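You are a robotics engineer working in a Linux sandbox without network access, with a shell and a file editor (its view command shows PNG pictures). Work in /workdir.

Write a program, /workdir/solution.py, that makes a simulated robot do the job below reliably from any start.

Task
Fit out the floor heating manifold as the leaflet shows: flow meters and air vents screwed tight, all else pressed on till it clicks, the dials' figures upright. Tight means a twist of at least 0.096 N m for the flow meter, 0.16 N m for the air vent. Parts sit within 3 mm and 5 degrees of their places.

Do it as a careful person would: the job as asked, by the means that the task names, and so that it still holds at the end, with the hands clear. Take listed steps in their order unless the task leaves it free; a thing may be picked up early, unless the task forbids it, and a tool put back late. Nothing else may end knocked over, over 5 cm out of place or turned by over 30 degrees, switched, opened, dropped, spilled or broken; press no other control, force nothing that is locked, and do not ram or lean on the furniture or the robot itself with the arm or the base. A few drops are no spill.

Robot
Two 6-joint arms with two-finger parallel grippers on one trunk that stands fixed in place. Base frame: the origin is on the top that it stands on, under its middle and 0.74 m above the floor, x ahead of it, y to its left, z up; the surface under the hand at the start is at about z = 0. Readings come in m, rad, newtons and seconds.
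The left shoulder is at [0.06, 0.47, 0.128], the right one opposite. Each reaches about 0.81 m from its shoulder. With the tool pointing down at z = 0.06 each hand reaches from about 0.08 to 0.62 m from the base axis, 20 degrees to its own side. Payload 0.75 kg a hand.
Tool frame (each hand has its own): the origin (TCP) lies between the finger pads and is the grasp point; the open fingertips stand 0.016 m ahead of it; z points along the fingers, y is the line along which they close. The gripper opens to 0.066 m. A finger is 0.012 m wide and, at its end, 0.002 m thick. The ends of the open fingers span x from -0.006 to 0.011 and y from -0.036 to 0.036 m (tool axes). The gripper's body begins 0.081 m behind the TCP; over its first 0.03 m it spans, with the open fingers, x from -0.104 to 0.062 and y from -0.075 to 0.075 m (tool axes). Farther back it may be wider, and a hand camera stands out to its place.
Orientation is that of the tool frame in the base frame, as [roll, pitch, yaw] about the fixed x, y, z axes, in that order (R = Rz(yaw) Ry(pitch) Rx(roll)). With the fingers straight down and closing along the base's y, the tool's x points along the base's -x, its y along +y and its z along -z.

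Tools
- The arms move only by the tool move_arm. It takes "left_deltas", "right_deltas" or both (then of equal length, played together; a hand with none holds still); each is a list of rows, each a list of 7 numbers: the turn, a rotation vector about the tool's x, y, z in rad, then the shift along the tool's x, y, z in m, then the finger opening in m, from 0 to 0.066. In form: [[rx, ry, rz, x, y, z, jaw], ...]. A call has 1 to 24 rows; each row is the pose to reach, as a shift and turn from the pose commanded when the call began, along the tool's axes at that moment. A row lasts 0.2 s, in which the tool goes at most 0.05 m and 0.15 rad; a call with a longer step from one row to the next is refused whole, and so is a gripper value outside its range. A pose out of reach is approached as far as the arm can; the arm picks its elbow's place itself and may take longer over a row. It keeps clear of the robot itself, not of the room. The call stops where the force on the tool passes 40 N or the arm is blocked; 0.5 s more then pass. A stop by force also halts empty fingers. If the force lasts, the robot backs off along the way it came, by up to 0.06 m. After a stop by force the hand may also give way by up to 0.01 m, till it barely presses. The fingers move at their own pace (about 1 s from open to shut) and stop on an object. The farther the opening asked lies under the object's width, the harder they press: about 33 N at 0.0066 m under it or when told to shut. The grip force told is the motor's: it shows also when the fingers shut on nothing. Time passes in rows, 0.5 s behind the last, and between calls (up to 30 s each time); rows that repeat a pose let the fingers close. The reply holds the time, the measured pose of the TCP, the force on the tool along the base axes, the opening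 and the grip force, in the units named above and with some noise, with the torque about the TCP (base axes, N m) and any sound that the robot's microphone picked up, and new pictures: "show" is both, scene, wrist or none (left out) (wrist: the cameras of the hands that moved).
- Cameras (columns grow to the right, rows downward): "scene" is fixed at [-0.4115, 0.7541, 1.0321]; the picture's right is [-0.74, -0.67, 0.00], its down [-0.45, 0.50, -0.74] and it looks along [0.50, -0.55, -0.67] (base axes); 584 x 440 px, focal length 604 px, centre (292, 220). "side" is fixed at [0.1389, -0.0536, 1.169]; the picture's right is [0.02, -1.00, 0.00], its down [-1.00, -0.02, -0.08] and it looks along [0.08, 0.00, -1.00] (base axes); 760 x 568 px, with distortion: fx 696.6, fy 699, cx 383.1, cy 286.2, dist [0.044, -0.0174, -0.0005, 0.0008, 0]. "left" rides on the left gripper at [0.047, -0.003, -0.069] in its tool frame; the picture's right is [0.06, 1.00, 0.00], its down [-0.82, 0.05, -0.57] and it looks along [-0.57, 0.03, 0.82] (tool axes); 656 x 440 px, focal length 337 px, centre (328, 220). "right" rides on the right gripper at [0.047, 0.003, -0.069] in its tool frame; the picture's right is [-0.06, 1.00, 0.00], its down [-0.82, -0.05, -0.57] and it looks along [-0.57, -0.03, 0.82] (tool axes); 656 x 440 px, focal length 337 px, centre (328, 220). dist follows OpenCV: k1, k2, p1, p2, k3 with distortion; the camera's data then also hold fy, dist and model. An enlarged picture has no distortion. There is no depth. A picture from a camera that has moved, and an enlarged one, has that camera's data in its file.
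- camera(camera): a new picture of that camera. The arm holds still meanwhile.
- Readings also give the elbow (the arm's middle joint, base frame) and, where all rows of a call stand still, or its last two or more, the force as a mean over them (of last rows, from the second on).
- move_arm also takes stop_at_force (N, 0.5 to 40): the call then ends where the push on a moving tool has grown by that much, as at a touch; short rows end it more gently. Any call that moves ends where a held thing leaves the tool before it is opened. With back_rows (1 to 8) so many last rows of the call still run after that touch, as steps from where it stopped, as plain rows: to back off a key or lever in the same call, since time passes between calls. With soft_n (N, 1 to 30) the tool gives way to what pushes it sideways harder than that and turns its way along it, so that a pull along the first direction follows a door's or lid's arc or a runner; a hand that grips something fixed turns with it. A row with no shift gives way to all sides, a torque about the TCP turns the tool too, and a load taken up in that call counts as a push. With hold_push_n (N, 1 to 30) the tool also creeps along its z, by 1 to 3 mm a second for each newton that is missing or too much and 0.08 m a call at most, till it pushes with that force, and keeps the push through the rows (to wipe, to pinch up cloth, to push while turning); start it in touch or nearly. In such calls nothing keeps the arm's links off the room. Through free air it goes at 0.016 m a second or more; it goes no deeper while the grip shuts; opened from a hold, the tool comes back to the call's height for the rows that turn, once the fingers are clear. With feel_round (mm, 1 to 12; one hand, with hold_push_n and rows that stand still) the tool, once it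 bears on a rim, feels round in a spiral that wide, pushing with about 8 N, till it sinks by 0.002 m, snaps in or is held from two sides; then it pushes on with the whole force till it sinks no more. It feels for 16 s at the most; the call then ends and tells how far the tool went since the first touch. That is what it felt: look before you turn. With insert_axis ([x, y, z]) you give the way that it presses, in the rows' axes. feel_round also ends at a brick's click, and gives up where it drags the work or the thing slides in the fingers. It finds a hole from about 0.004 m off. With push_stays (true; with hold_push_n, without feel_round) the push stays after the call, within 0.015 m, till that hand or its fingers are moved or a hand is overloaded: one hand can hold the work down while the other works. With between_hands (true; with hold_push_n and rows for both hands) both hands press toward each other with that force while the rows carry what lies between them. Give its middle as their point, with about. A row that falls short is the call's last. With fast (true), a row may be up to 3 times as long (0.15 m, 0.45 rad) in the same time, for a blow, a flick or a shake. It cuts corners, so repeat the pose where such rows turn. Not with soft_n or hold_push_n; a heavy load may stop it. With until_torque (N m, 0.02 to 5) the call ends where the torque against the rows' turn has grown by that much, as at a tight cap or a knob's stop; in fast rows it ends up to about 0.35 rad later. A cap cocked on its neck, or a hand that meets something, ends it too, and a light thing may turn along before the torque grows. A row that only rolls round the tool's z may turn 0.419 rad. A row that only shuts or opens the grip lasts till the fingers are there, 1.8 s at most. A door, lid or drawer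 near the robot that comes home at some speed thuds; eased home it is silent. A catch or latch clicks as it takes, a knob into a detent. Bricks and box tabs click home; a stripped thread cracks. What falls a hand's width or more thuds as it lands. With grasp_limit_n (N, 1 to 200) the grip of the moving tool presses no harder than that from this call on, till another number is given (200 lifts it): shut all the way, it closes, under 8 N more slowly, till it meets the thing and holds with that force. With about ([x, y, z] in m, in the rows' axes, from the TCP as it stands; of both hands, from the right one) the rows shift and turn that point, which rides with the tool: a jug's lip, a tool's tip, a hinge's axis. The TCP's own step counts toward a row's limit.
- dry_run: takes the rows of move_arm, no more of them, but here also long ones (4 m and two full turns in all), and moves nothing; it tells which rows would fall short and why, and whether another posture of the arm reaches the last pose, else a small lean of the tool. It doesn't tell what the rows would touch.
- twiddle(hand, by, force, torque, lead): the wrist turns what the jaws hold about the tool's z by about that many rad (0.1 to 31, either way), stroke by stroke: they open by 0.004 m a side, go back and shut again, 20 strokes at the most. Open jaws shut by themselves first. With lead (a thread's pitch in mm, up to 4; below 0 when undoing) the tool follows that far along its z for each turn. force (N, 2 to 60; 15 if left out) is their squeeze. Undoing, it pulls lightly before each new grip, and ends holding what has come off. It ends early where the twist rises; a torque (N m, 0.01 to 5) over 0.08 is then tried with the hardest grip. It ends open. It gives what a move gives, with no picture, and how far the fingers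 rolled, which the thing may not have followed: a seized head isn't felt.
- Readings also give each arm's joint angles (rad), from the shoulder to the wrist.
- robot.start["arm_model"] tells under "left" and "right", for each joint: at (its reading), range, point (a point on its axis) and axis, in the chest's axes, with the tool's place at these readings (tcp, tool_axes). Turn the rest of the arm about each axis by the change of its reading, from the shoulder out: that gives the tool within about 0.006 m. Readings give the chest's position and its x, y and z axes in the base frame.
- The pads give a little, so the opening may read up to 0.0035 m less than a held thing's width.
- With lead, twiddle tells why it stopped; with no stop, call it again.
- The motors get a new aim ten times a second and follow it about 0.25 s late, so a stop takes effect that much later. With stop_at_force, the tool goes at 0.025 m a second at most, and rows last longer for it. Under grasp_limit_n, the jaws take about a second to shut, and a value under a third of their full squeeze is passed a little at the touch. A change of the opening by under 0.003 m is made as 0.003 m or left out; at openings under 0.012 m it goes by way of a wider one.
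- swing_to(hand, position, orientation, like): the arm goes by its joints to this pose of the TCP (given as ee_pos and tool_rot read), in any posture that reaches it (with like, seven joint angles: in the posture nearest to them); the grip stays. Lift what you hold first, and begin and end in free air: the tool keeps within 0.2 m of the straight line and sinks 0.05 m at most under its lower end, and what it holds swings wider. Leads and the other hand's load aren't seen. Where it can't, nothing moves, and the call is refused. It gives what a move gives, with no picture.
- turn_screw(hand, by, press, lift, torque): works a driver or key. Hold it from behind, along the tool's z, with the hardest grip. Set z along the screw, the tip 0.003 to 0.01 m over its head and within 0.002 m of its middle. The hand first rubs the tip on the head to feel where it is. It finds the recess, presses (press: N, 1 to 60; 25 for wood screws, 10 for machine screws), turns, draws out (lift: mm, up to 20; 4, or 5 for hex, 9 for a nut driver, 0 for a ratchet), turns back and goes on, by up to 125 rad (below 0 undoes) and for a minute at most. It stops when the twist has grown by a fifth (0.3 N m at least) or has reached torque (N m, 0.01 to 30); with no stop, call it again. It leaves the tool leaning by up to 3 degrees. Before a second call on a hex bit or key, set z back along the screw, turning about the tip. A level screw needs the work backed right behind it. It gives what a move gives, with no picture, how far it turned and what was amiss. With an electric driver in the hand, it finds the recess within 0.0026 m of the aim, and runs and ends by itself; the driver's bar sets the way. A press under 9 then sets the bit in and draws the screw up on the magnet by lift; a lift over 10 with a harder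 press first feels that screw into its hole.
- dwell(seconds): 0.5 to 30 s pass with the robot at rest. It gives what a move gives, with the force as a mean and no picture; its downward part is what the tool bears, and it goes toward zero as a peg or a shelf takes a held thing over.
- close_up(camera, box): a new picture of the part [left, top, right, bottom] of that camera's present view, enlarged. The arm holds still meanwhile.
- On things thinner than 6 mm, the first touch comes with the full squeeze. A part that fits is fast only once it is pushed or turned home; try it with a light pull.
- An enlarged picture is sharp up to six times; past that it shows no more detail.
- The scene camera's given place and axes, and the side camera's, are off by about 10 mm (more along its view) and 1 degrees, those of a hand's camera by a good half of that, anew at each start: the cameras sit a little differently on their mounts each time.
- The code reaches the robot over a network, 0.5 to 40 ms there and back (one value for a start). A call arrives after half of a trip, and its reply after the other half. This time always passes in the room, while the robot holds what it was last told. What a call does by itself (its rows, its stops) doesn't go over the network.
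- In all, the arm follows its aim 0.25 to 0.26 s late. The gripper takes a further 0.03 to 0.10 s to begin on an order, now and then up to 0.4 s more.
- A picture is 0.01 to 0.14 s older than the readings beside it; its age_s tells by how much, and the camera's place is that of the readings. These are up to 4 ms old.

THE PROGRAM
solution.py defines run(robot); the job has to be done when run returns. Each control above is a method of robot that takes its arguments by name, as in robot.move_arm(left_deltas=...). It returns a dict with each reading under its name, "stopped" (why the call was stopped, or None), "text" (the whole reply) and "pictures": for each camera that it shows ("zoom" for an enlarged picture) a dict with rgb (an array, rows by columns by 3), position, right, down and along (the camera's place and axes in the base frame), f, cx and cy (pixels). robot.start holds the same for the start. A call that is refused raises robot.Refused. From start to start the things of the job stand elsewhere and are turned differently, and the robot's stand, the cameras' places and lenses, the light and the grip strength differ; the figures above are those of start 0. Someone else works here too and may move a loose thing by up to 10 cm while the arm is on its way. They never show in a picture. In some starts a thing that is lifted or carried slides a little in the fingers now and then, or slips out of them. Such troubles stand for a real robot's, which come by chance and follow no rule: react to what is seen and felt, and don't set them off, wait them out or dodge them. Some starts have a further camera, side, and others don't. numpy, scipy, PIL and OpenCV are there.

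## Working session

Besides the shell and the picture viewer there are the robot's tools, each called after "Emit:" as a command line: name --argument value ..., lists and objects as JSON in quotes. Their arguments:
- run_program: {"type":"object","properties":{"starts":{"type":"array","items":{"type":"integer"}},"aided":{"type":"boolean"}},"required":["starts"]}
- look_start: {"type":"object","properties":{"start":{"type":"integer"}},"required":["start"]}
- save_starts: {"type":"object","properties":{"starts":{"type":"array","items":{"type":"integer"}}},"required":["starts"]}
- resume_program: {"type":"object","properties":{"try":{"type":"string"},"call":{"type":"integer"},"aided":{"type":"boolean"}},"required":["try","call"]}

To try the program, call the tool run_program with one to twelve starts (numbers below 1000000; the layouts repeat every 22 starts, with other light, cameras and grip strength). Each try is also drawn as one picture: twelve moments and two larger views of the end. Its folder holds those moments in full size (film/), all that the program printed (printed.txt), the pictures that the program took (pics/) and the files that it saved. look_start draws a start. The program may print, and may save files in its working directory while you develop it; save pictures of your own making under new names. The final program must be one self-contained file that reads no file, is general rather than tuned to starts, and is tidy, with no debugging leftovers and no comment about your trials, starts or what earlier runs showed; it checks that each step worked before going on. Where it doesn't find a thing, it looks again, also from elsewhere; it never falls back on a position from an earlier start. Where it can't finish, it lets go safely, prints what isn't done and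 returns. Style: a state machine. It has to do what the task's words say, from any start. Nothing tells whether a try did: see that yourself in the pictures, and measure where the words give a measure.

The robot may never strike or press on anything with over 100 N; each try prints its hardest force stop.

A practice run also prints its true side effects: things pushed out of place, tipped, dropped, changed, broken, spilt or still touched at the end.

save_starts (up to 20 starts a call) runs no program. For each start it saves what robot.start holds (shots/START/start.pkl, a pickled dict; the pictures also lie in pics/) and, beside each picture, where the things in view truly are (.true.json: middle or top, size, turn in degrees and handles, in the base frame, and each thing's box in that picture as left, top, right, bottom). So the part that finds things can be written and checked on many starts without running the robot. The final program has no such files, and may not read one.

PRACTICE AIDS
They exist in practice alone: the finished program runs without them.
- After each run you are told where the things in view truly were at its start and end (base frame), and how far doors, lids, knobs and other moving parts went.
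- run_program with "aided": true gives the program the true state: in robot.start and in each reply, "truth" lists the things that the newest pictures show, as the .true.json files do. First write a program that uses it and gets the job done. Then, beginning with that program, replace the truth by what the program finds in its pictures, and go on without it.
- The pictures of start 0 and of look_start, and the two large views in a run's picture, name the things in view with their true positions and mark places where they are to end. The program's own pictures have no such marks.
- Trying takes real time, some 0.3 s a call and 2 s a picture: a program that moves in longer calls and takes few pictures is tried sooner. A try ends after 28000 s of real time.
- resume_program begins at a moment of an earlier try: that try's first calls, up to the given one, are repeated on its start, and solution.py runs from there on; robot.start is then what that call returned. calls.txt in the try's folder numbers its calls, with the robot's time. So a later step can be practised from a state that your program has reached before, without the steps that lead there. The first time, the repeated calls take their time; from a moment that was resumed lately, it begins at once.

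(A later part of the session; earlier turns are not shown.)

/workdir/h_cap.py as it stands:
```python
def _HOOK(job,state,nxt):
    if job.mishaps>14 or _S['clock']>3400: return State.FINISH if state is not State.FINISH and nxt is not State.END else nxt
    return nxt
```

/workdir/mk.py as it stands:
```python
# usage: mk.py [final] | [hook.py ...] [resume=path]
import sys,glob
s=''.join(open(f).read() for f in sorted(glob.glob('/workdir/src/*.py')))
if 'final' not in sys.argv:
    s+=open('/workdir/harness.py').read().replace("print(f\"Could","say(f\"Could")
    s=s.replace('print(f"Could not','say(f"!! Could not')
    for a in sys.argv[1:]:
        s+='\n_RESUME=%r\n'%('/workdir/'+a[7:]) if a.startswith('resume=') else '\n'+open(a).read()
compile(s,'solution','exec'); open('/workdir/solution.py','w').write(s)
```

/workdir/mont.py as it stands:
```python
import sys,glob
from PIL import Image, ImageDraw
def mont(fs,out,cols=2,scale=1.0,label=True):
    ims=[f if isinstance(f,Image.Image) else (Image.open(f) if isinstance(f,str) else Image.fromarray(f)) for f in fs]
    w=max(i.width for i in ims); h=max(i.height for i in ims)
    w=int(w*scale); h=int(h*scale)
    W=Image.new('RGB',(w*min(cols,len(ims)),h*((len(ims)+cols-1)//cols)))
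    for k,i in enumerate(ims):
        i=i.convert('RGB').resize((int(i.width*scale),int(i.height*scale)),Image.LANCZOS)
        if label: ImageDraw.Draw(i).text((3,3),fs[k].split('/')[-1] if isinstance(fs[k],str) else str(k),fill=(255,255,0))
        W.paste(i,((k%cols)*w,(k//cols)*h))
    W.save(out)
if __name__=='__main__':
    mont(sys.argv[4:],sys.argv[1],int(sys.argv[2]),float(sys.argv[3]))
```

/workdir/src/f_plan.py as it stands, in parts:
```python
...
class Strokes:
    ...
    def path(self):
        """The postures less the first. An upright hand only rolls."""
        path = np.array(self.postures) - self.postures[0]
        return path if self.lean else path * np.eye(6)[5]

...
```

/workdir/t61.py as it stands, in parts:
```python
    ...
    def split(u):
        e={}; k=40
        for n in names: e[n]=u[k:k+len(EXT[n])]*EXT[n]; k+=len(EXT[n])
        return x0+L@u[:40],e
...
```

View /workdir/v/a.png

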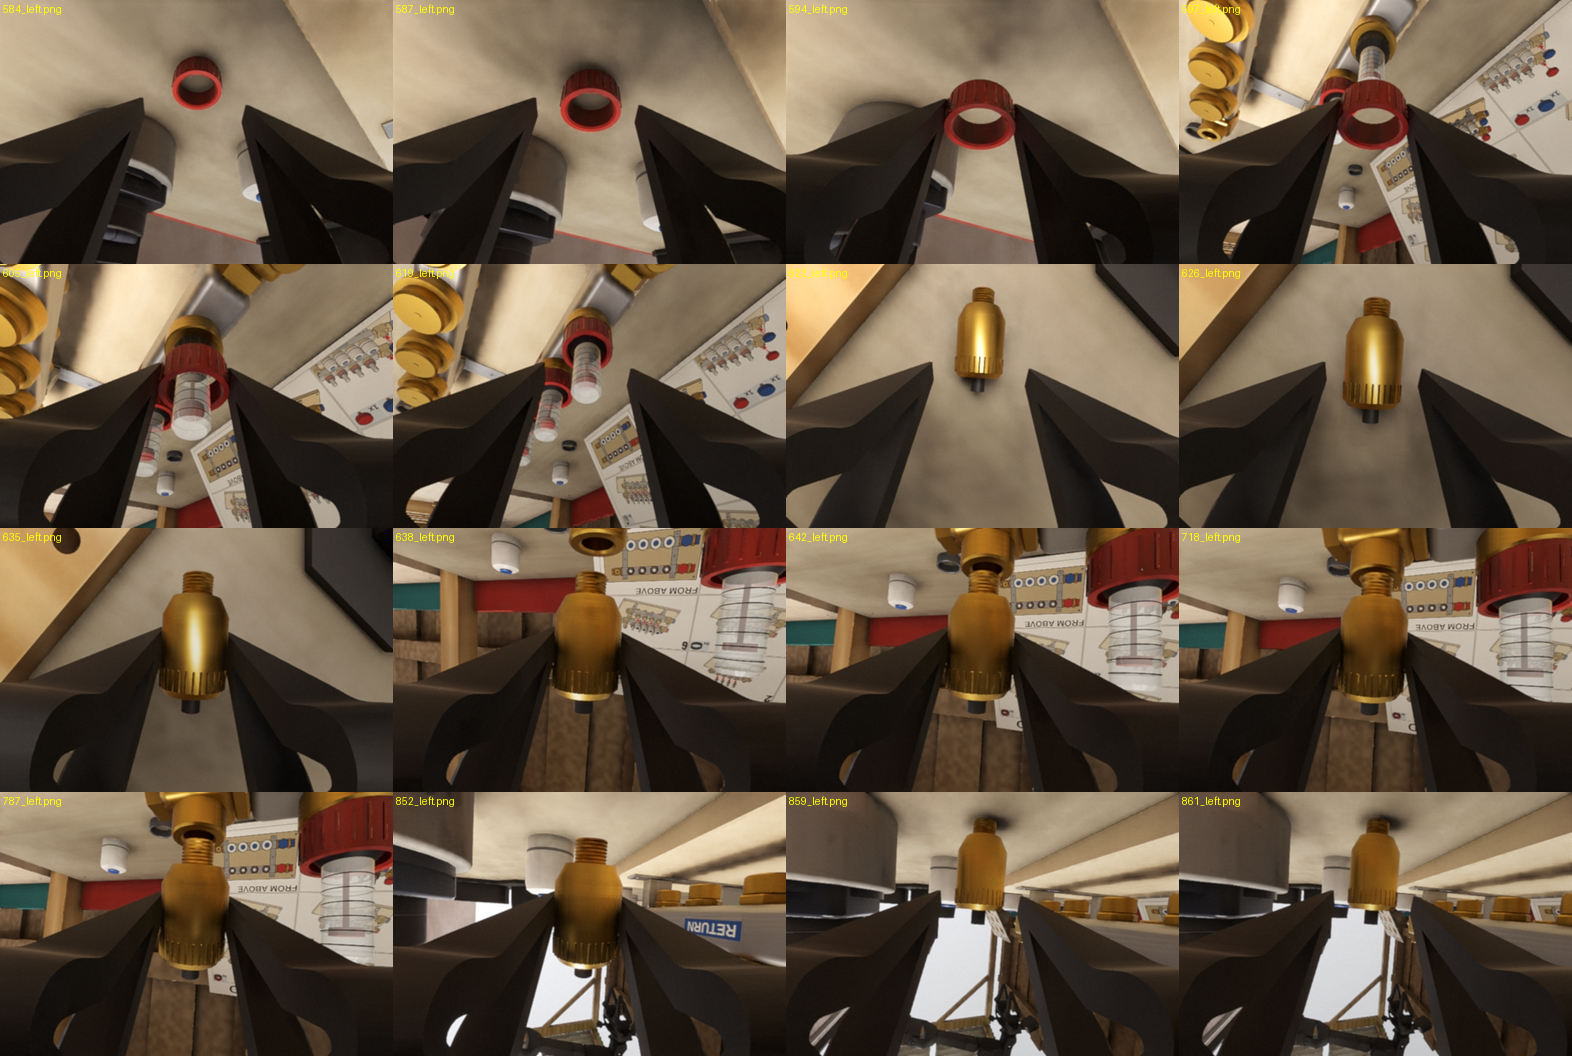

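View /workdir/v/b.png

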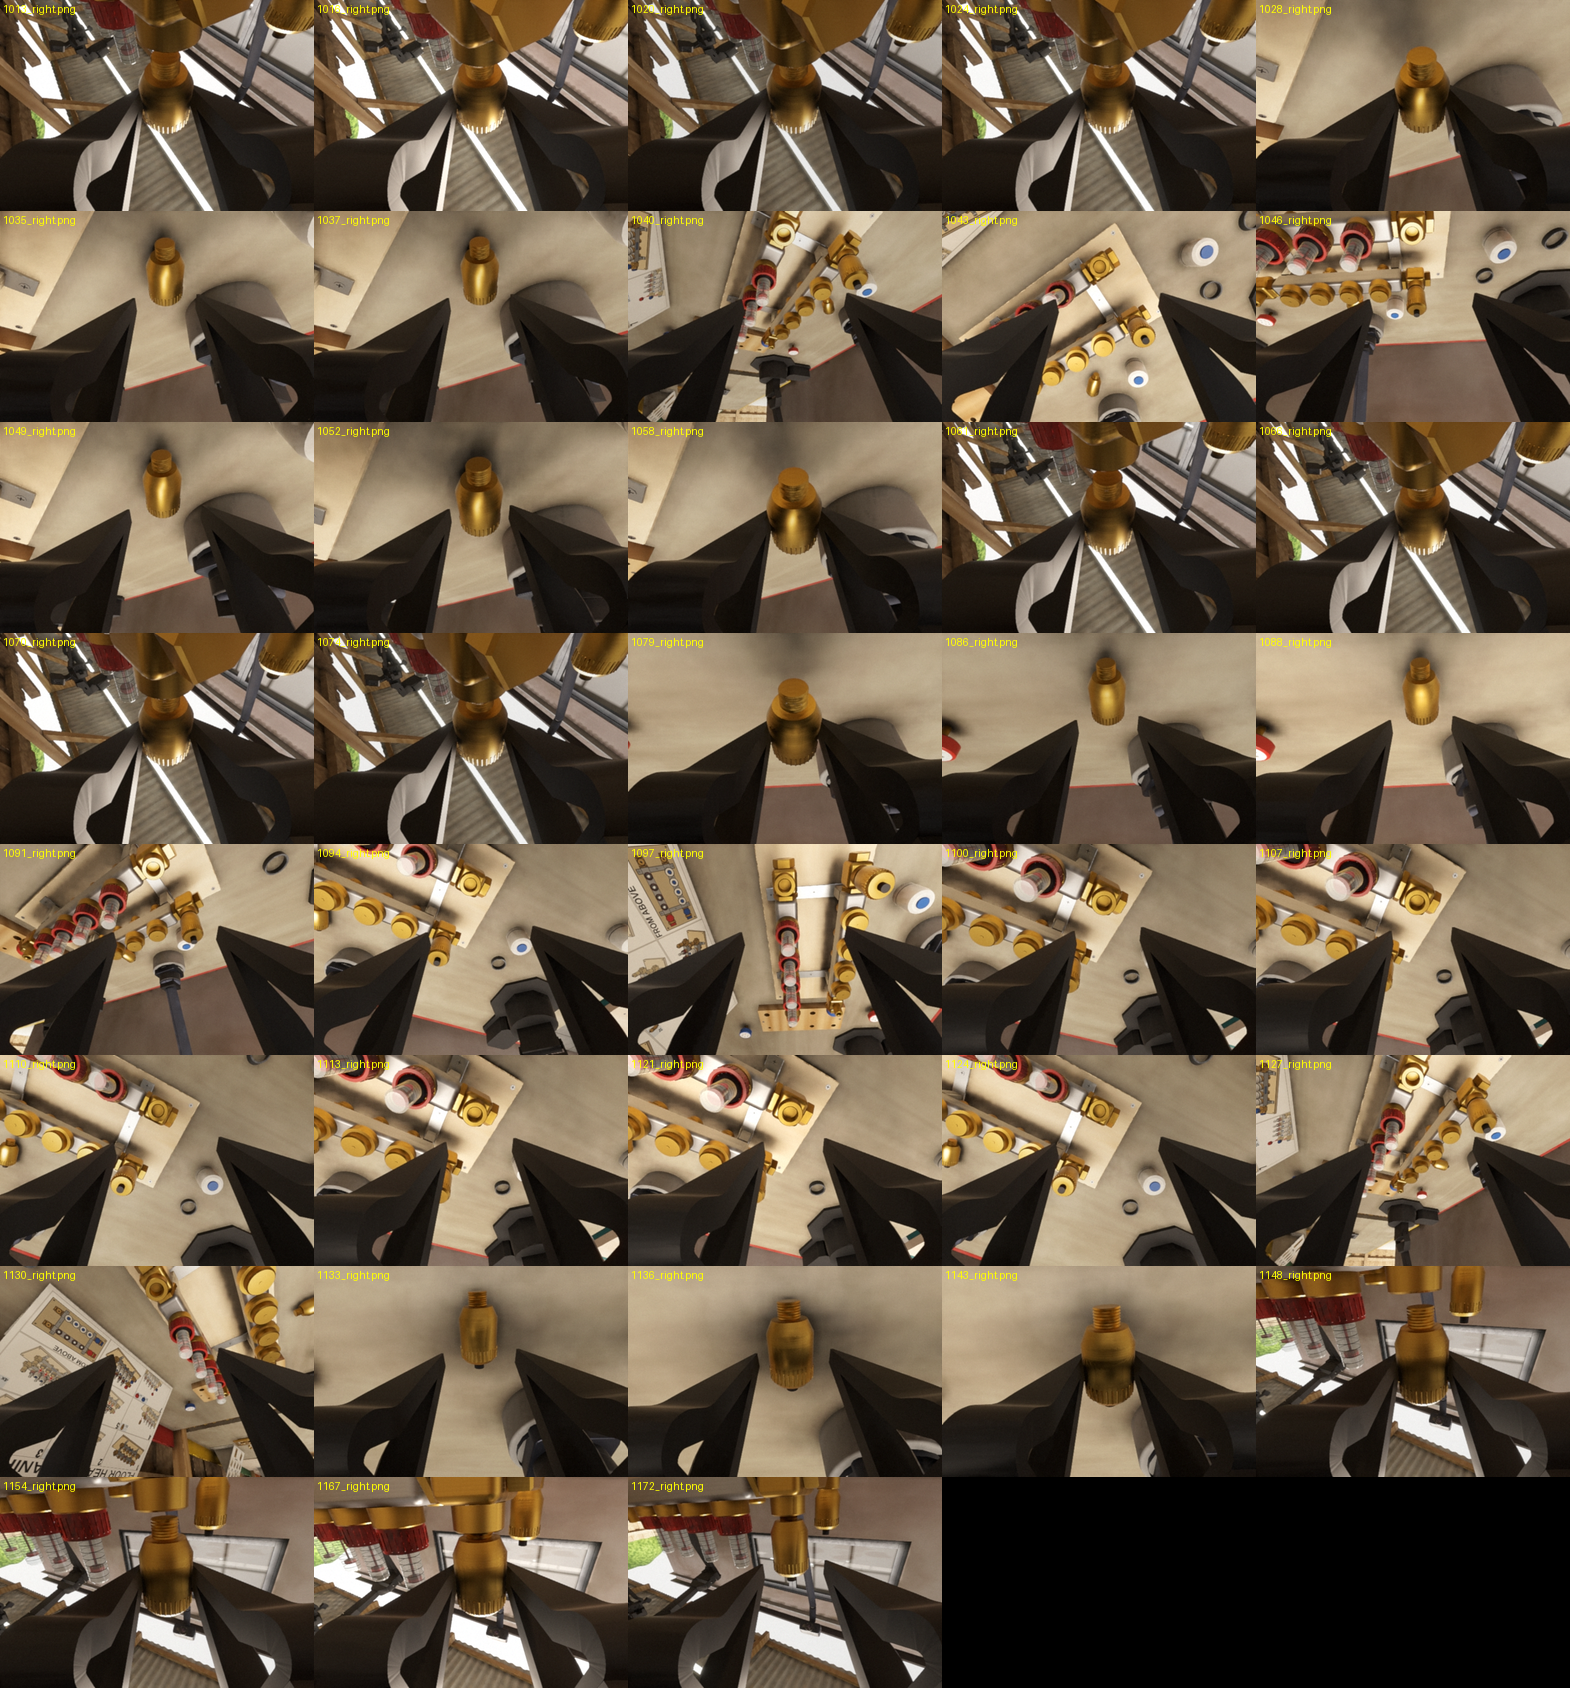

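```bash
cd /workdir && cat > last.sh <<'E'
#!/bin/bash
# montage of each start's last hand picture
python3 - "$@" <<'P'
import sys,glob,os
from mont import mont
from PIL import Image, ImageDraw
ims=[]
for d in sorted(glob.glob('/workdir/runs/%s_start*'%sys.argv[1])):
    f=max(glob.glob(d+'/pics/*.png'),key=lambda f:int(os.path.basename(f).split('_')[0]))
    im=Image.open(f).convert('RGB'); ImageDraw.Draw(im).text((5,5),d[-10:],fill=(255,255,0),font_size=22); ims.append(im)
mont(ims,'/workdir/v/a.png',3,0.8,False)
ims=[]
for d in sorted(glob.glob('/workdir/runs/%s_start*'%sys.argv[1])):
    im=Image.open(sorted(glob.glob(d+'/film/*.png'))[-1]).convert('RGB'); w,h=im.size
    im=im.crop((int(w*.25),int(h*.2),int(w*.75),int(h*.75))).resize((520,430),Image.LANCZOS); ImageDraw.Draw(im).text((5,5),d[-10:],fill=(255,255,0),font_size=22); ims.append(im)
mont(ims,'/workdir/v/b.png',3,1,False)
P
E
chmod +x last.sh; ls runs/042_start1013/film; ./last.sh 042
```

```text
00_0s.png
01_63s.png
02_98s.png
03_161s.png
04_252s.png
05_350s.png
06_543s.png
07_709s.png
08_878s.png
09_1085s.png
10_1268s.png
11_1518s.png
```

View /workdir/v/a.png

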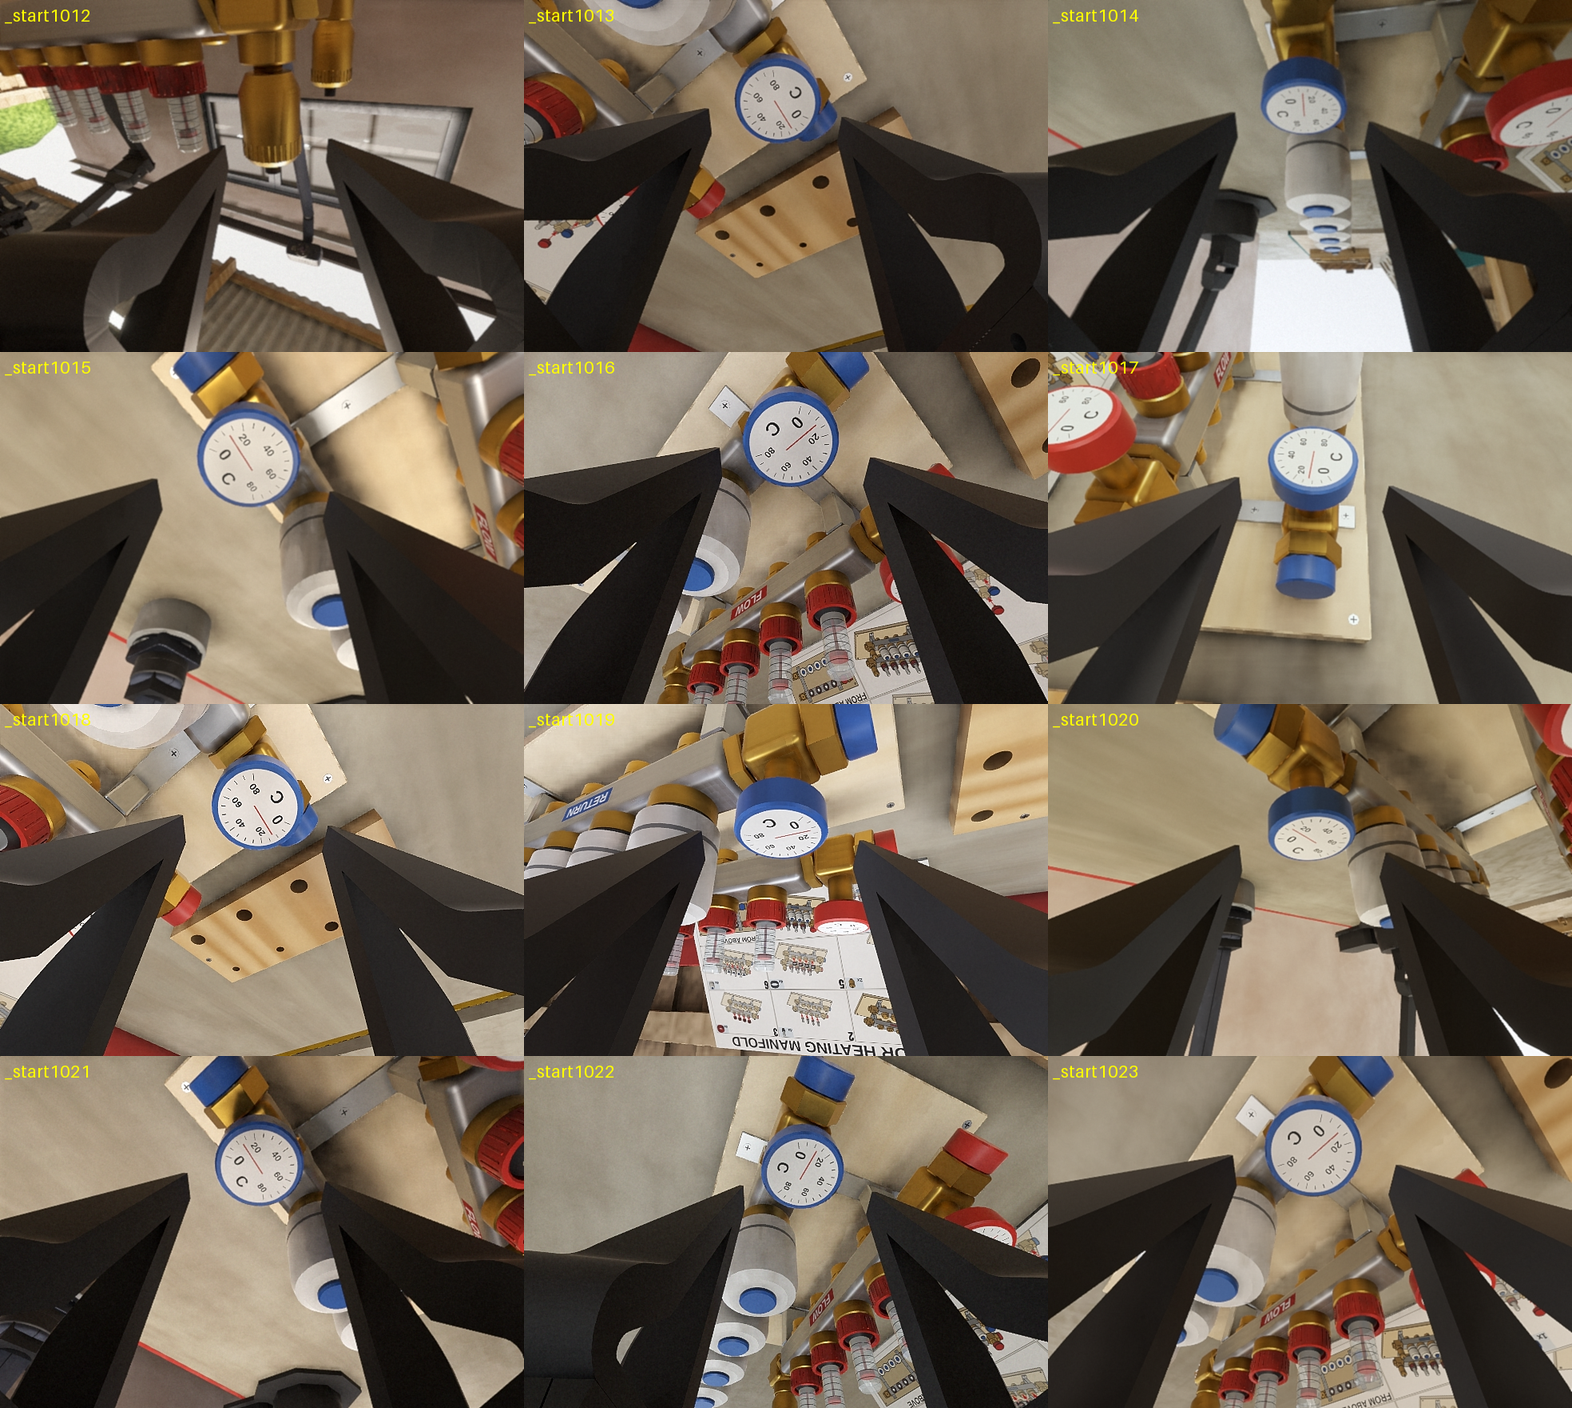

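View /workdir/v/b.png

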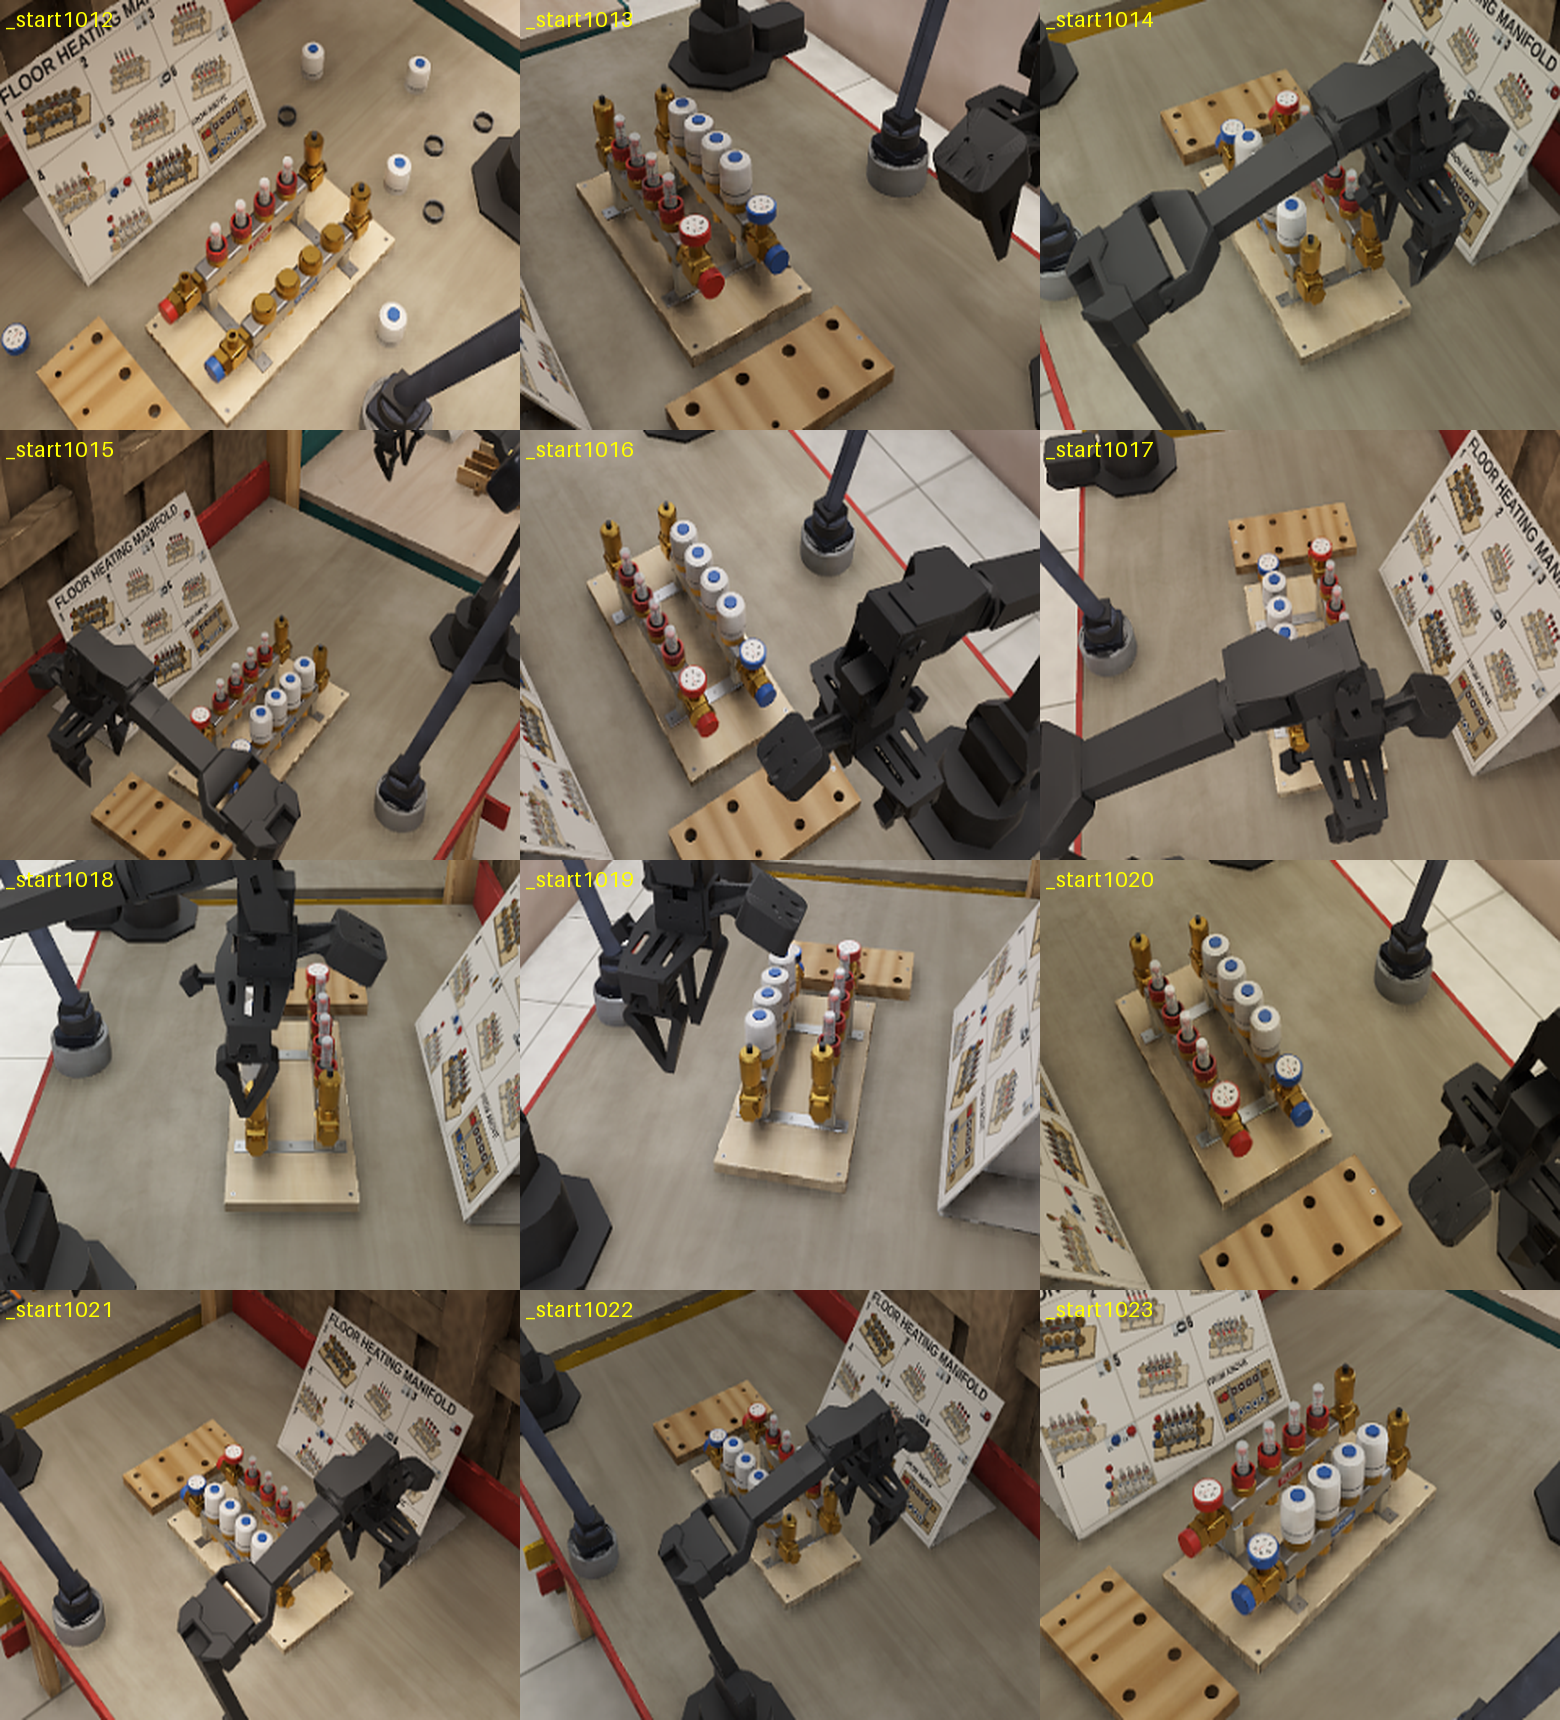

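```bash
cd /workdir && python3 mk.py h_cap.py && cat src/g_arm.py && python3 - <<'P'
import glob,os
from mont import mont
fs=sorted(glob.glob('runs/042_start1022/pics/*.png'),key=lambda f:int(os.path.basename(f).split('_')[0]))
print(len(fs))
mont(fs[::3],'v/a.png',10,0.24)
P
```

```text
# ---------------------------------------------------------------- moving an arm

COMPLIANCE = np.array([2.2, 2.2, 2.2, 13, 8, 20]) * 1e-3  # rad per N m
WRIST_FRICTION = 0.04  # N m
PAD_GIVE = 2 * MM
REST = np.array([0.0, -0.3, 1.6, 0, 1.85, 0])


class Mishap(Exception):
    """A move that could not be made, or that did not end as it should."""


def joint_lag(hand, q, way):
    """How far the command has to lead each joint against sag and friction, moving this way (-1 to 1)."""
    upper, fore, tool = links(hand, q)
    wrist = fore(FOREARM * Z)
    masses = ((0.8, (upper.p + fore.p) / 2), (0.7, (fore.p + wrist) / 2), (1.0, wrist + tool.R @ [-0.01, 0, 0.07]))
    joints = ((upper.p, Z, 0), (upper.p, upper.R[:, 1], 0), (fore.p, fore.R[:, 1], 1), (wrist, fore.axis, 2),
              (wrist, fore.R @ about_z(q[3])[:, 1], 2), (wrist, tool.axis, 2))
    load = np.array([sum(9.8 * mass * (axis[1] * (centre - point)[0] - axis[0] * (centre - point)[1])
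                         for mass, centre in masses[first:]) for point, axis, first in joints])
    friction = 1e-3 * (np.array([1.8, 2.8, 3, 3.5, 4.3, 4]) + 1.5 * np.abs(load))
    return way * friction - COMPLIANCE * load - np.array([0, 0.0021, 0, 0, 0, 0])


class Arm:
    """One arm, moved by its joints so that their friction and give can be allowed for."""

    def __init__(self, robot, hand, calibration):
        self.robot, self.hand, self.calibration = robot, hand, calibration
        self.grip, self.width, self.clicked, self.leaning = JAW_OPEN, 0, False, False
        self.take(robot.start)
        self.aim, self.in_step = self.q + joint_lag(hand, self.q, 0), False

    def take(self, reply):
        self.q = read_joints(reply, self.hand)
        self.jaw = reply[f"{self.hand}_opening"]
        self.force = np.array(reply[f"{self.hand}_ft_force"])
        self.twist = -np.array(reply[f"{self.hand}_ft_torque"]) @ read_pose(reply, self.hand).axis
        for sound in re.findall("snap|pop", " ".join(re.findall("heard:.*", reply.get("text", "")))):
            self.clicked = sound == "snap"

    @property
    def tool(self):
        return self.calibration.tool(self.hand, self.q)

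    @property
    def at_rest(self):
        return np.abs(self.q - REST)[:3].max() < 0.2

    @property
    def holding(self):
        return self.grip == 0 and self.jaw > 2 * MM and abs(self.jaw + PAD_GIVE - self.width) < 5.5 * MM

    def solids(self, q):
        upper, fore, tool = (self.calibration.bench().inv @ link for link in links(self.hand, q))
        return (placed([box(-45, 100, -45, 45, 0, 340)], upper) + placed([post(0, 0, 48, 0, 340)], fore)
                + placed([box(-125, 63, -76, 76, -200, -70), box(-26, 31, -60, 60, -70, 16)], tool))

    def joints(self, pose):
        return self.calibration.joints(self.hand, pose)

    def reach(self, pose, near):
        q = self.joints(pose)
        if q is None or np.abs(q - near).max() > 1:
            raise Mishap("a pose is out of reach")
        return q

    def command(self, control, **arguments):
        try:
            reply = control(**arguments)
        except self.robot.Refused as refusal:
            raise Mishap(f"refused: {refusal}") from None
        self.take(reply)
        leant, self.leaning = self.leaning, "leant on" in reply["text"]
        if reply["stopped"]:
            self.falter(reply["stopped"])
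        if "out of reach" in reply["text"]:
            self.falter("a pose is out of reach")
        if self.leaning and not leant:
            self.falter("the arm touched something")

    def falter(self, reason):
        """Gives up a move. The aim is known only roughly from here on, till the next swing."""
        self.aim, self.in_step = self.q, False
        raise Mishap(reason)

    def swing(self, q):
        """Goes to a posture by an absolute command, after which the aim is known exactly."""
        aim = q + joint_lag(self.hand, q, np.tanh((q - self.q) / 0.02))
        pose = forward(self.hand, aim)
        self.command(self.robot.swing_to, hand=self.hand, position=pose.p.tolist(),
                     orientation=Rotation.from_matrix(pose.R).as_euler("xyz").tolist(),
                     like=np.insert(aim * joint_signs(self.hand), 2, 0).tolist())
        self.aim, self.in_step = aim, True

    def send(self, aims, **options):
        """Plays these joint aims, a row each."""
        for batch in np.array_split(np.array(aims), math.ceil(len(aims) / 24)):
            start = forward(self.hand, self.aim).inv
            steps = [start @ forward(self.hand, aim) for aim in batch]
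            rows = np.array([[*turn_vector(step.R), *step.p, min(self.grip, JAW_OPEN)] for step in steps])
            self.command(self.robot.move_arm, **{f"{self.hand}_deltas": rows.tolist()}, **options)
            self.aim = batch[-1]
            if np.abs(self.aim - self.q).max() > 0.15:
                self.falter("the arm fell short")

    def play(self, aims, step, spin=0.135):
        """Passes through these aims in rows of about this step and spin, and gives the arm a row to catch up."""
        way = np.array([self.aim, *aims])
        way = np.concatenate([way[:1]] + [np.linspace(a, b, 2 + int(np.abs(b - a).max() / 0.1))[1:]
                                          for a, b in zip(way, way[1:])])
        poses = [forward(self.hand, aim) for aim in way]
        twists = np.array([a.twist_to(b) for a, b in zip(poses, poses[1:])])
        rows = np.max([norm(twists[:, :3]) / spin, norm(twists[:, 3:]) / step,
                       np.abs(np.diff(way[:, :5], axis=0)).max(1) / 0.17], 0)
        rows = np.r_[0, np.cumsum(rows + 1e-6)]
        moments = np.r_[np.linspace(0, rows[-1], 1 + math.ceil(rows[-1]))[1:], rows[-1]]
        aims = np.array([np.interp(moments, rows, joint) for joint in way.T]).T
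        self.send(aims, **({"fast": True} if spin > 0.15 else {}))

    def follow(self, path, step=0.045, spin=0.135, way=0, lead=0):
        """Moves through these postures. way: how the joints that stay still are to lean on their friction."""
        aims, before = [], self.q
        for q in path:
            way = np.clip(way + (q - before) / 0.004, -1, 1)
            lag = joint_lag(self.hand, q, way) + lead
            aims += [before + lag, q + lag]
            before = q
        self.play(aims, step, spin)

    def bearing_down(self, point, force):
        """The way and the lead with which the hand presses straight down through a point with about this force."""
        slopes = jacobian(lambda angles: self.calibration.tool(self.hand, angles), self.q)
        sinking = np.linalg.solve(slopes, np.r_[0, 0, 0, -3 * MM * Z])
        wrench = np.r_[np.cross(point - self.tool.p, -force * Z), -force * Z]
        return {"way": np.clip(sinking / 0.004, -1, 1), "lead": COMPLIANCE * (slopes.T @ wrench)}

    def line(self, goal, step=0.02, within=None):
        """Moves the tool straight to a pose, and then corrects it till it is within so much of it."""
        start, path = self.tool, [self.q]
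        count = 1 + int(norm(goal.p - start.p) / 0.015 + norm(start.twist_to(goal)[:3]) / 0.15)
        for k in range(count):
            path.append(self.reach(start.toward(goal, (k + 1) / count), path[-1]))
        self.follow(path[1:], step)
        for _ in range(3 if within else 0):
            if norm((goal.p - self.tool.p) * (1, 1, 0.4)) > within:
                self.nudge(path[-1])

    def nudge(self, q):
        """A small correction: joints that have to turn back first take up their friction."""
        need, lag = q - self.q, self.aim - self.q
        edge = joint_lag(self.hand, q, 0.85 * np.sign(need))
        lag = np.where(need * (edge - lag) > 0, edge, lag)
        self.play([np.where(np.abs(need) < 0.0012, self.aim, q + lag)], 2.5 * MM)

    def press(self, tool, point, force):
        q, bearing = self.reach(tool, self.q), self.bearing_down(point, force)
        self.play([q + joint_lag(self.hand, q, bearing["way"]) + bearing["lead"]], 3 * MM)

    def relax(self, force=0):
        """Stops pressing, but for this force."""
        self.play([self.q + joint_lag(self.hand, self.q, 0) + self.bearing_down(self.tool.p, force)["lead"]], 0.03)

    def settle(self):
        self.send([self.aim])

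        self.grip = opening
        self.settle()

    def pinch(self, *widths):
        """Shuts the fingers on something of one of these widths."""
        self.set_grip(0)
        self.width = min(widths, key=lambda width: abs(self.jaw + PAD_GIVE - width))
        self.check_hold()

    def check_hold(self):
        if not self.holding:
            raise Mishap("the part is not in the grip")
216
```

Emit:
run_program --starts '[1012,1017,1022,1023]' --aided true

```text
start 1012: the program ran to its end; ended at 1689 s after 1207 calls; force stops 0; side effects: none; picture: runs/043_start1012/film.png
truly, at the start (base frame, m): flow meter middle [0.203, 0.189, 0.011], turned 111.0 degrees; locking collar middle [0.432, -0.198, 0.008], turned -36.0 degrees; adapter ring middle [0.2, -0.521, 0.006], turned 142.0 degrees; valve actuator middle [0.314, -0.332, 0.026], turned -107.0 degrees; flow meter middle [0.39, 0.144, 0.011], turned 7.0 degrees; locking collar middle [0.022, -0.325, 0.008], turned 106.0 degrees; adapter ring middle [0.473, -0.265, 0.006], turned -71.0 degrees; valve actuator middle [0.088, -0.099, 0.026], turned -144.0 degrees; flow meter middle [0.126, 0.033, 0.011], turned 94.0 degrees; locking collar middle [0.114, -0.199, 0.008], turned -94.0 degrees; adapter ring middle [0.236, -0.414, 0.006], turned -52.0 degrees; valve actuator middle [0.514, -0.378, 0.026], turned -165.0 degrees; flow meter middle [0.397, 0.083, 0.011], turned -25.0 degrees; locking collar middle [0.301, -0.264, 0.008], turned 27.0 degrees; adapter ring middle [0.159, -0.309, 0.006], turned -172.0 degrees; valve actuator middle [0.345, -0.5, 0.026], turned -139.0 degrees
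truly, at the end (base frame, m): flow meter middle [0.315, 0.055, 0.134], turned 56.0 degrees; locking collar middle [0.315, 0.005, 0.121], turned -6.0 degrees; adapter ring middle [0.215, 0.055, 0.104], turned 13.0 degrees; valve actuator middle [0.215, 0.055, 0.128], turned -22.0 degrees; flow meter middle [0.315, 0.005, 0.134], turned 9.0 degrees; locking collar middle [0.315, 0.055, 0.121], turned 85.0 degrees; adapter ring middle [0.215, -0.095, 0.104], turned -4.0 degrees; valve actuator middle [0.215, -0.045, 0.128], turned -155.0 degrees; flow meter middle [0.315, -0.045, 0.134], turned 56.0 degrees; locking collar middle [0.315, -0.045, 0.121], turned -113.0 degrees; adapter ring middle [0.215, 0.005, 0.104], turned -3.0 degrees; valve actuator middle [0.215, -0.095, 0.128], turned -103.0 degrees; flow meter middle [0.315, -0.095, 0.134], turned 95.0 degrees; locking collar middle [0.315, -0.095, 0.121], turned 38.0 degrees; adapter ring middle [0.215, -0.045, 0.104], turned -159.0 degrees; valve actuator middle [0.215, 0.005, 0.128], turned -59.0 degrees
The manifold is fitted out.

start 1017: the program ran to its end; ended at 2292 s after 1735 calls; force stops 0; side effects: none; picture: runs/043_start1017/film.png
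truly, at the start (base frame, m): flow meter middle [0.32, 0.3, 0.011], turned 50.0 degrees; locking collar middle [0.273, -0.366, 0.008], turned -102.0 degrees; adapter ring middle [0.202, -0.345, 0.006], turned -108.0 degrees; valve actuator middle [0.313, -0.463, 0.026], turned -121.0 degrees; flow meter middle [0.253, -0.157, 0.019], turned 86.0 degrees; locking collar middle [0.202, -0.519, 0.008], turned 121.0 degrees; adapter ring middle [0.416, -0.41, 0.006], turned -100.0 degrees; valve actuator middle [0.477, -0.523, 0.026], turned 121.0 degrees; flow meter middle [0.582, 0.258, 0.011], turned 30.0 degrees; locking collar middle [0.2, -0.138, 0.008], turned -170.0 degrees; adapter ring middle [0.396, -0.476, 0.006], turned -164.0 degrees; valve actuator middle [0.614, -0.403, 0.026], turned 138.0 degrees; flow meter middle [0.222, -0.067, 0.011], turned -138.0 degrees; locking collar middle [0.5, -0.089, 0.008], turned 142.0 degrees; adapter ring middle [0.366, -0.561, 0.006], turned 52.0 degrees; valve actuator middle [0.514, -0.207, 0.026], turned -102.0 degrees
truly, at the end (base frame, m): flow meter middle [0.415, -0.045, 0.134], turned 165.0 degrees; locking collar middle [0.415, -0.095, 0.121], turned 148.0 degrees; adapter ring middle [0.315, -0.045, 0.104], turned -107.0 degrees; valve actuator middle [0.315, -0.045, 0.128], turned -61.0 degrees; flow meter middle [0.415, -0.145, 0.134], turned 169.0 degrees; locking collar middle [0.415, -0.195, 0.121], turned -178.0 degrees; adapter ring middle [0.315, -0.195, 0.104], turned -58.0 degrees; valve actuator middle [0.315, -0.095, 0.128], turned -170.0 degrees; flow meter middle [0.415, -0.095, 0.134], turned 139.0 degrees; locking collar middle [0.415, -0.145, 0.121], turned -175.0 degrees; adapter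 ring middle [0.315, -0.145, 0.104], turned -115.0 degrees; valve actuator middle [0.315, -0.195, 0.128], turned -2.0 degrees; flow meter middle [0.415, -0.195, 0.134], turned 19.0 degrees; locking collar middle [0.415, -0.045, 0.121], turned 6.0 degrees; adapter ring middle [0.315, -0.095, 0.104], turned 123.0 degrees; valve actuator middle [0.315, -0.145, 0.128], turned -72.0 degrees
The manifold is fitted out.

start 1022: the program ran to its end; ended at 2394 s after 1868 calls; force stops 4, the hardest at 44 N; side effects: none; picture: runs/043_start1022/film.png
truly, at the start (base frame, m): flow meter middle [0.166, -0.031, 0.011], turned 95.0 degrees; locking collar middle [0.24, -0.124, 0.008], turned -43.0 degrees; adapter ring middle [0.108, -0.284, 0.006], turned -54.0 degrees; valve actuator middle [0.397, -0.479, 0.026], turned -145.0 degrees; flow meter middle [0.535, -0.035, 0.011], turned 17.0 degrees; locking collar middle [0.215, -0.009, 0.008], turned -165.0 degrees; adapter ring middle [0.278, -0.639, 0.006], turned 70.0 degrees; valve actuator middle [0.365, -0.613, 0.026], turned -157.0 degrees; flow meter middle [0.351, 0.276, 0.011], turned 107.0 degrees; locking collar middle [0.514, -0.169, 0.008], turned -96.0 degrees; adapter ring middle [0.309, -0.402, 0.006], turned 113.0 degrees; valve actuator middle [0.51, -0.419, 0.026], turned 133.0 degrees; flow meter middle [0.398, 0.301, 0.011], turned 52.0 degrees; locking collar middle [0.467, -0.344, 0.008], turned -70.0 degrees; adapter ring middle [0.47, -0.56, 0.006], turned -134.0 degrees; valve actuator middle [0.678, -0.497, 0.026], turned 107.0 degrees
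truly, at the end (base frame, m): flow meter middle [0.415, -0.045, 0.134], turned 63.0 degrees; locking collar middle [0.415, -0.045, 0.121], turned -2.0 degrees; adapter ring middle [0.315, -0.045, 0.104], turned -10.0 degrees; valve actuator middle [0.315, -0.045, 0.128], turned -86.0 degrees; flow meter middle [0.415, -0.195, 0.134], turned -74.0 degrees; locking collar middle [0.415, -0.095, 0.121], turned -74.0 degrees; adapter ring middle [0.315, -0.145, 0.104], turned 130.0 degrees; valve actuator middle [0.315, -0.095, 0.128], turned -77.0 degrees; flow meter middle [0.415, -0.145, 0.134], turned 75.0 degrees; locking collar middle [0.415, -0.145, 0.121], turned -86.0 degrees; adapter ring middle [0.315, -0.095, 0.104], turned 155.0 degrees; valve actuator middle [0.315, -0.145, 0.128], turned -169.0 degrees; flow meter middle [0.415, -0.095, 0.134], turned 95.0 degrees; locking collar middle [0.415, -0.195, 0.121], turned -58.0 degrees; adapter ring middle [0.315, -0.195, 0.104], turned -59.0 degrees; valve actuator middle [0.315, -0.195, 0.128], turned -23.0 degrees
The manifold is fitted out.

start 1023: the program ran to its end; ended at 1775 s after 1386 calls; force stops 0; side effects: none; picture: runs/043_start1023/film.png
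truly, at the start (base frame, m): flow meter middle [0.275, 0.284, 0.011], turned 92.0 degrees; locking collar middle [0.141, -0.254, 0.008], turned -164.0 degrees; adapter ring middle [0.214, -0.086, 0.006], turned -120.0 degrees; valve actuator middle [0.412, -0.384, 0.026], turned -94.0 degrees; flow meter middle [0.218, 0.016, 0.011], turned -145.0 degrees; locking collar middle [0.196, -0.34, 0.008], turned 92.0 degrees; adapter ring middle [0.516, -0.321, 0.006], turned -103.0 degrees; valve actuator middle [0.486, -0.402, 0.026], turned 35.0 degrees; flow meter middle [0.212, 0.207, 0.011], turned 100.0 degrees; locking collar middle [0.525, -0.22, 0.008], turned -144.0 degrees; adapter ring middle [0.122, -0.337, 0.006], turned -110.0 degrees; valve actuator middle [0.237, -0.488, 0.026], turned -22.0 degrees; flow meter middle [0.365, 0.303, 0.011], turned -94.0 degrees; locking collar middle [0.594, -0.361, 0.008], turned 178.0 degrees; adapter ring middle [0.428, -0.48, 0.006], turned 48.0 degrees; valve actuator middle [0.187, -0.598, 0.026], turned -65.0 degrees
truly, at the end (base frame, m): flow meter middle [0.415, -0.095, 0.134], turned 158.0 degrees; locking collar middle [0.415, -0.145, 0.121], turned 176.0 degrees; adapter ring middle [0.315, -0.045, 0.104], turned -109.0 degrees; valve actuator middle [0.315, -0.045, 0.128], turned -43.0 degrees; flow meter middle [0.415, -0.045, 0.134], turned 70.0 degrees; locking collar middle [0.415, -0.095, 0.121], turned 132.0 degrees; adapter ring middle [0.315, -0.095, 0.104], turned -95.0 degrees; valve actuator middle [0.315, -0.095, 0.128], turned 85.0 degrees; flow meter middle [0.415, -0.195, 0.134], turned -19.0 degrees; locking collar middle [0.415, -0.195, 0.121], turned -144.0 degrees; adapter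 ring middle [0.315, -0.195, 0.104], turned 19.0 degrees; valve actuator middle [0.315, -0.145, 0.128], turned 49.0 degrees; flow meter middle [0.415, -0.145, 0.134], turned 64.0 degrees; locking collar middle [0.415, -0.045, 0.121], turned -178.0 degrees; adapter ring middle [0.315, -0.145, 0.104], turned 68.0 degrees; valve actuator middle [0.315, -0.195, 0.128], turned 45.0 degrees
The manifold is fitted out.
```

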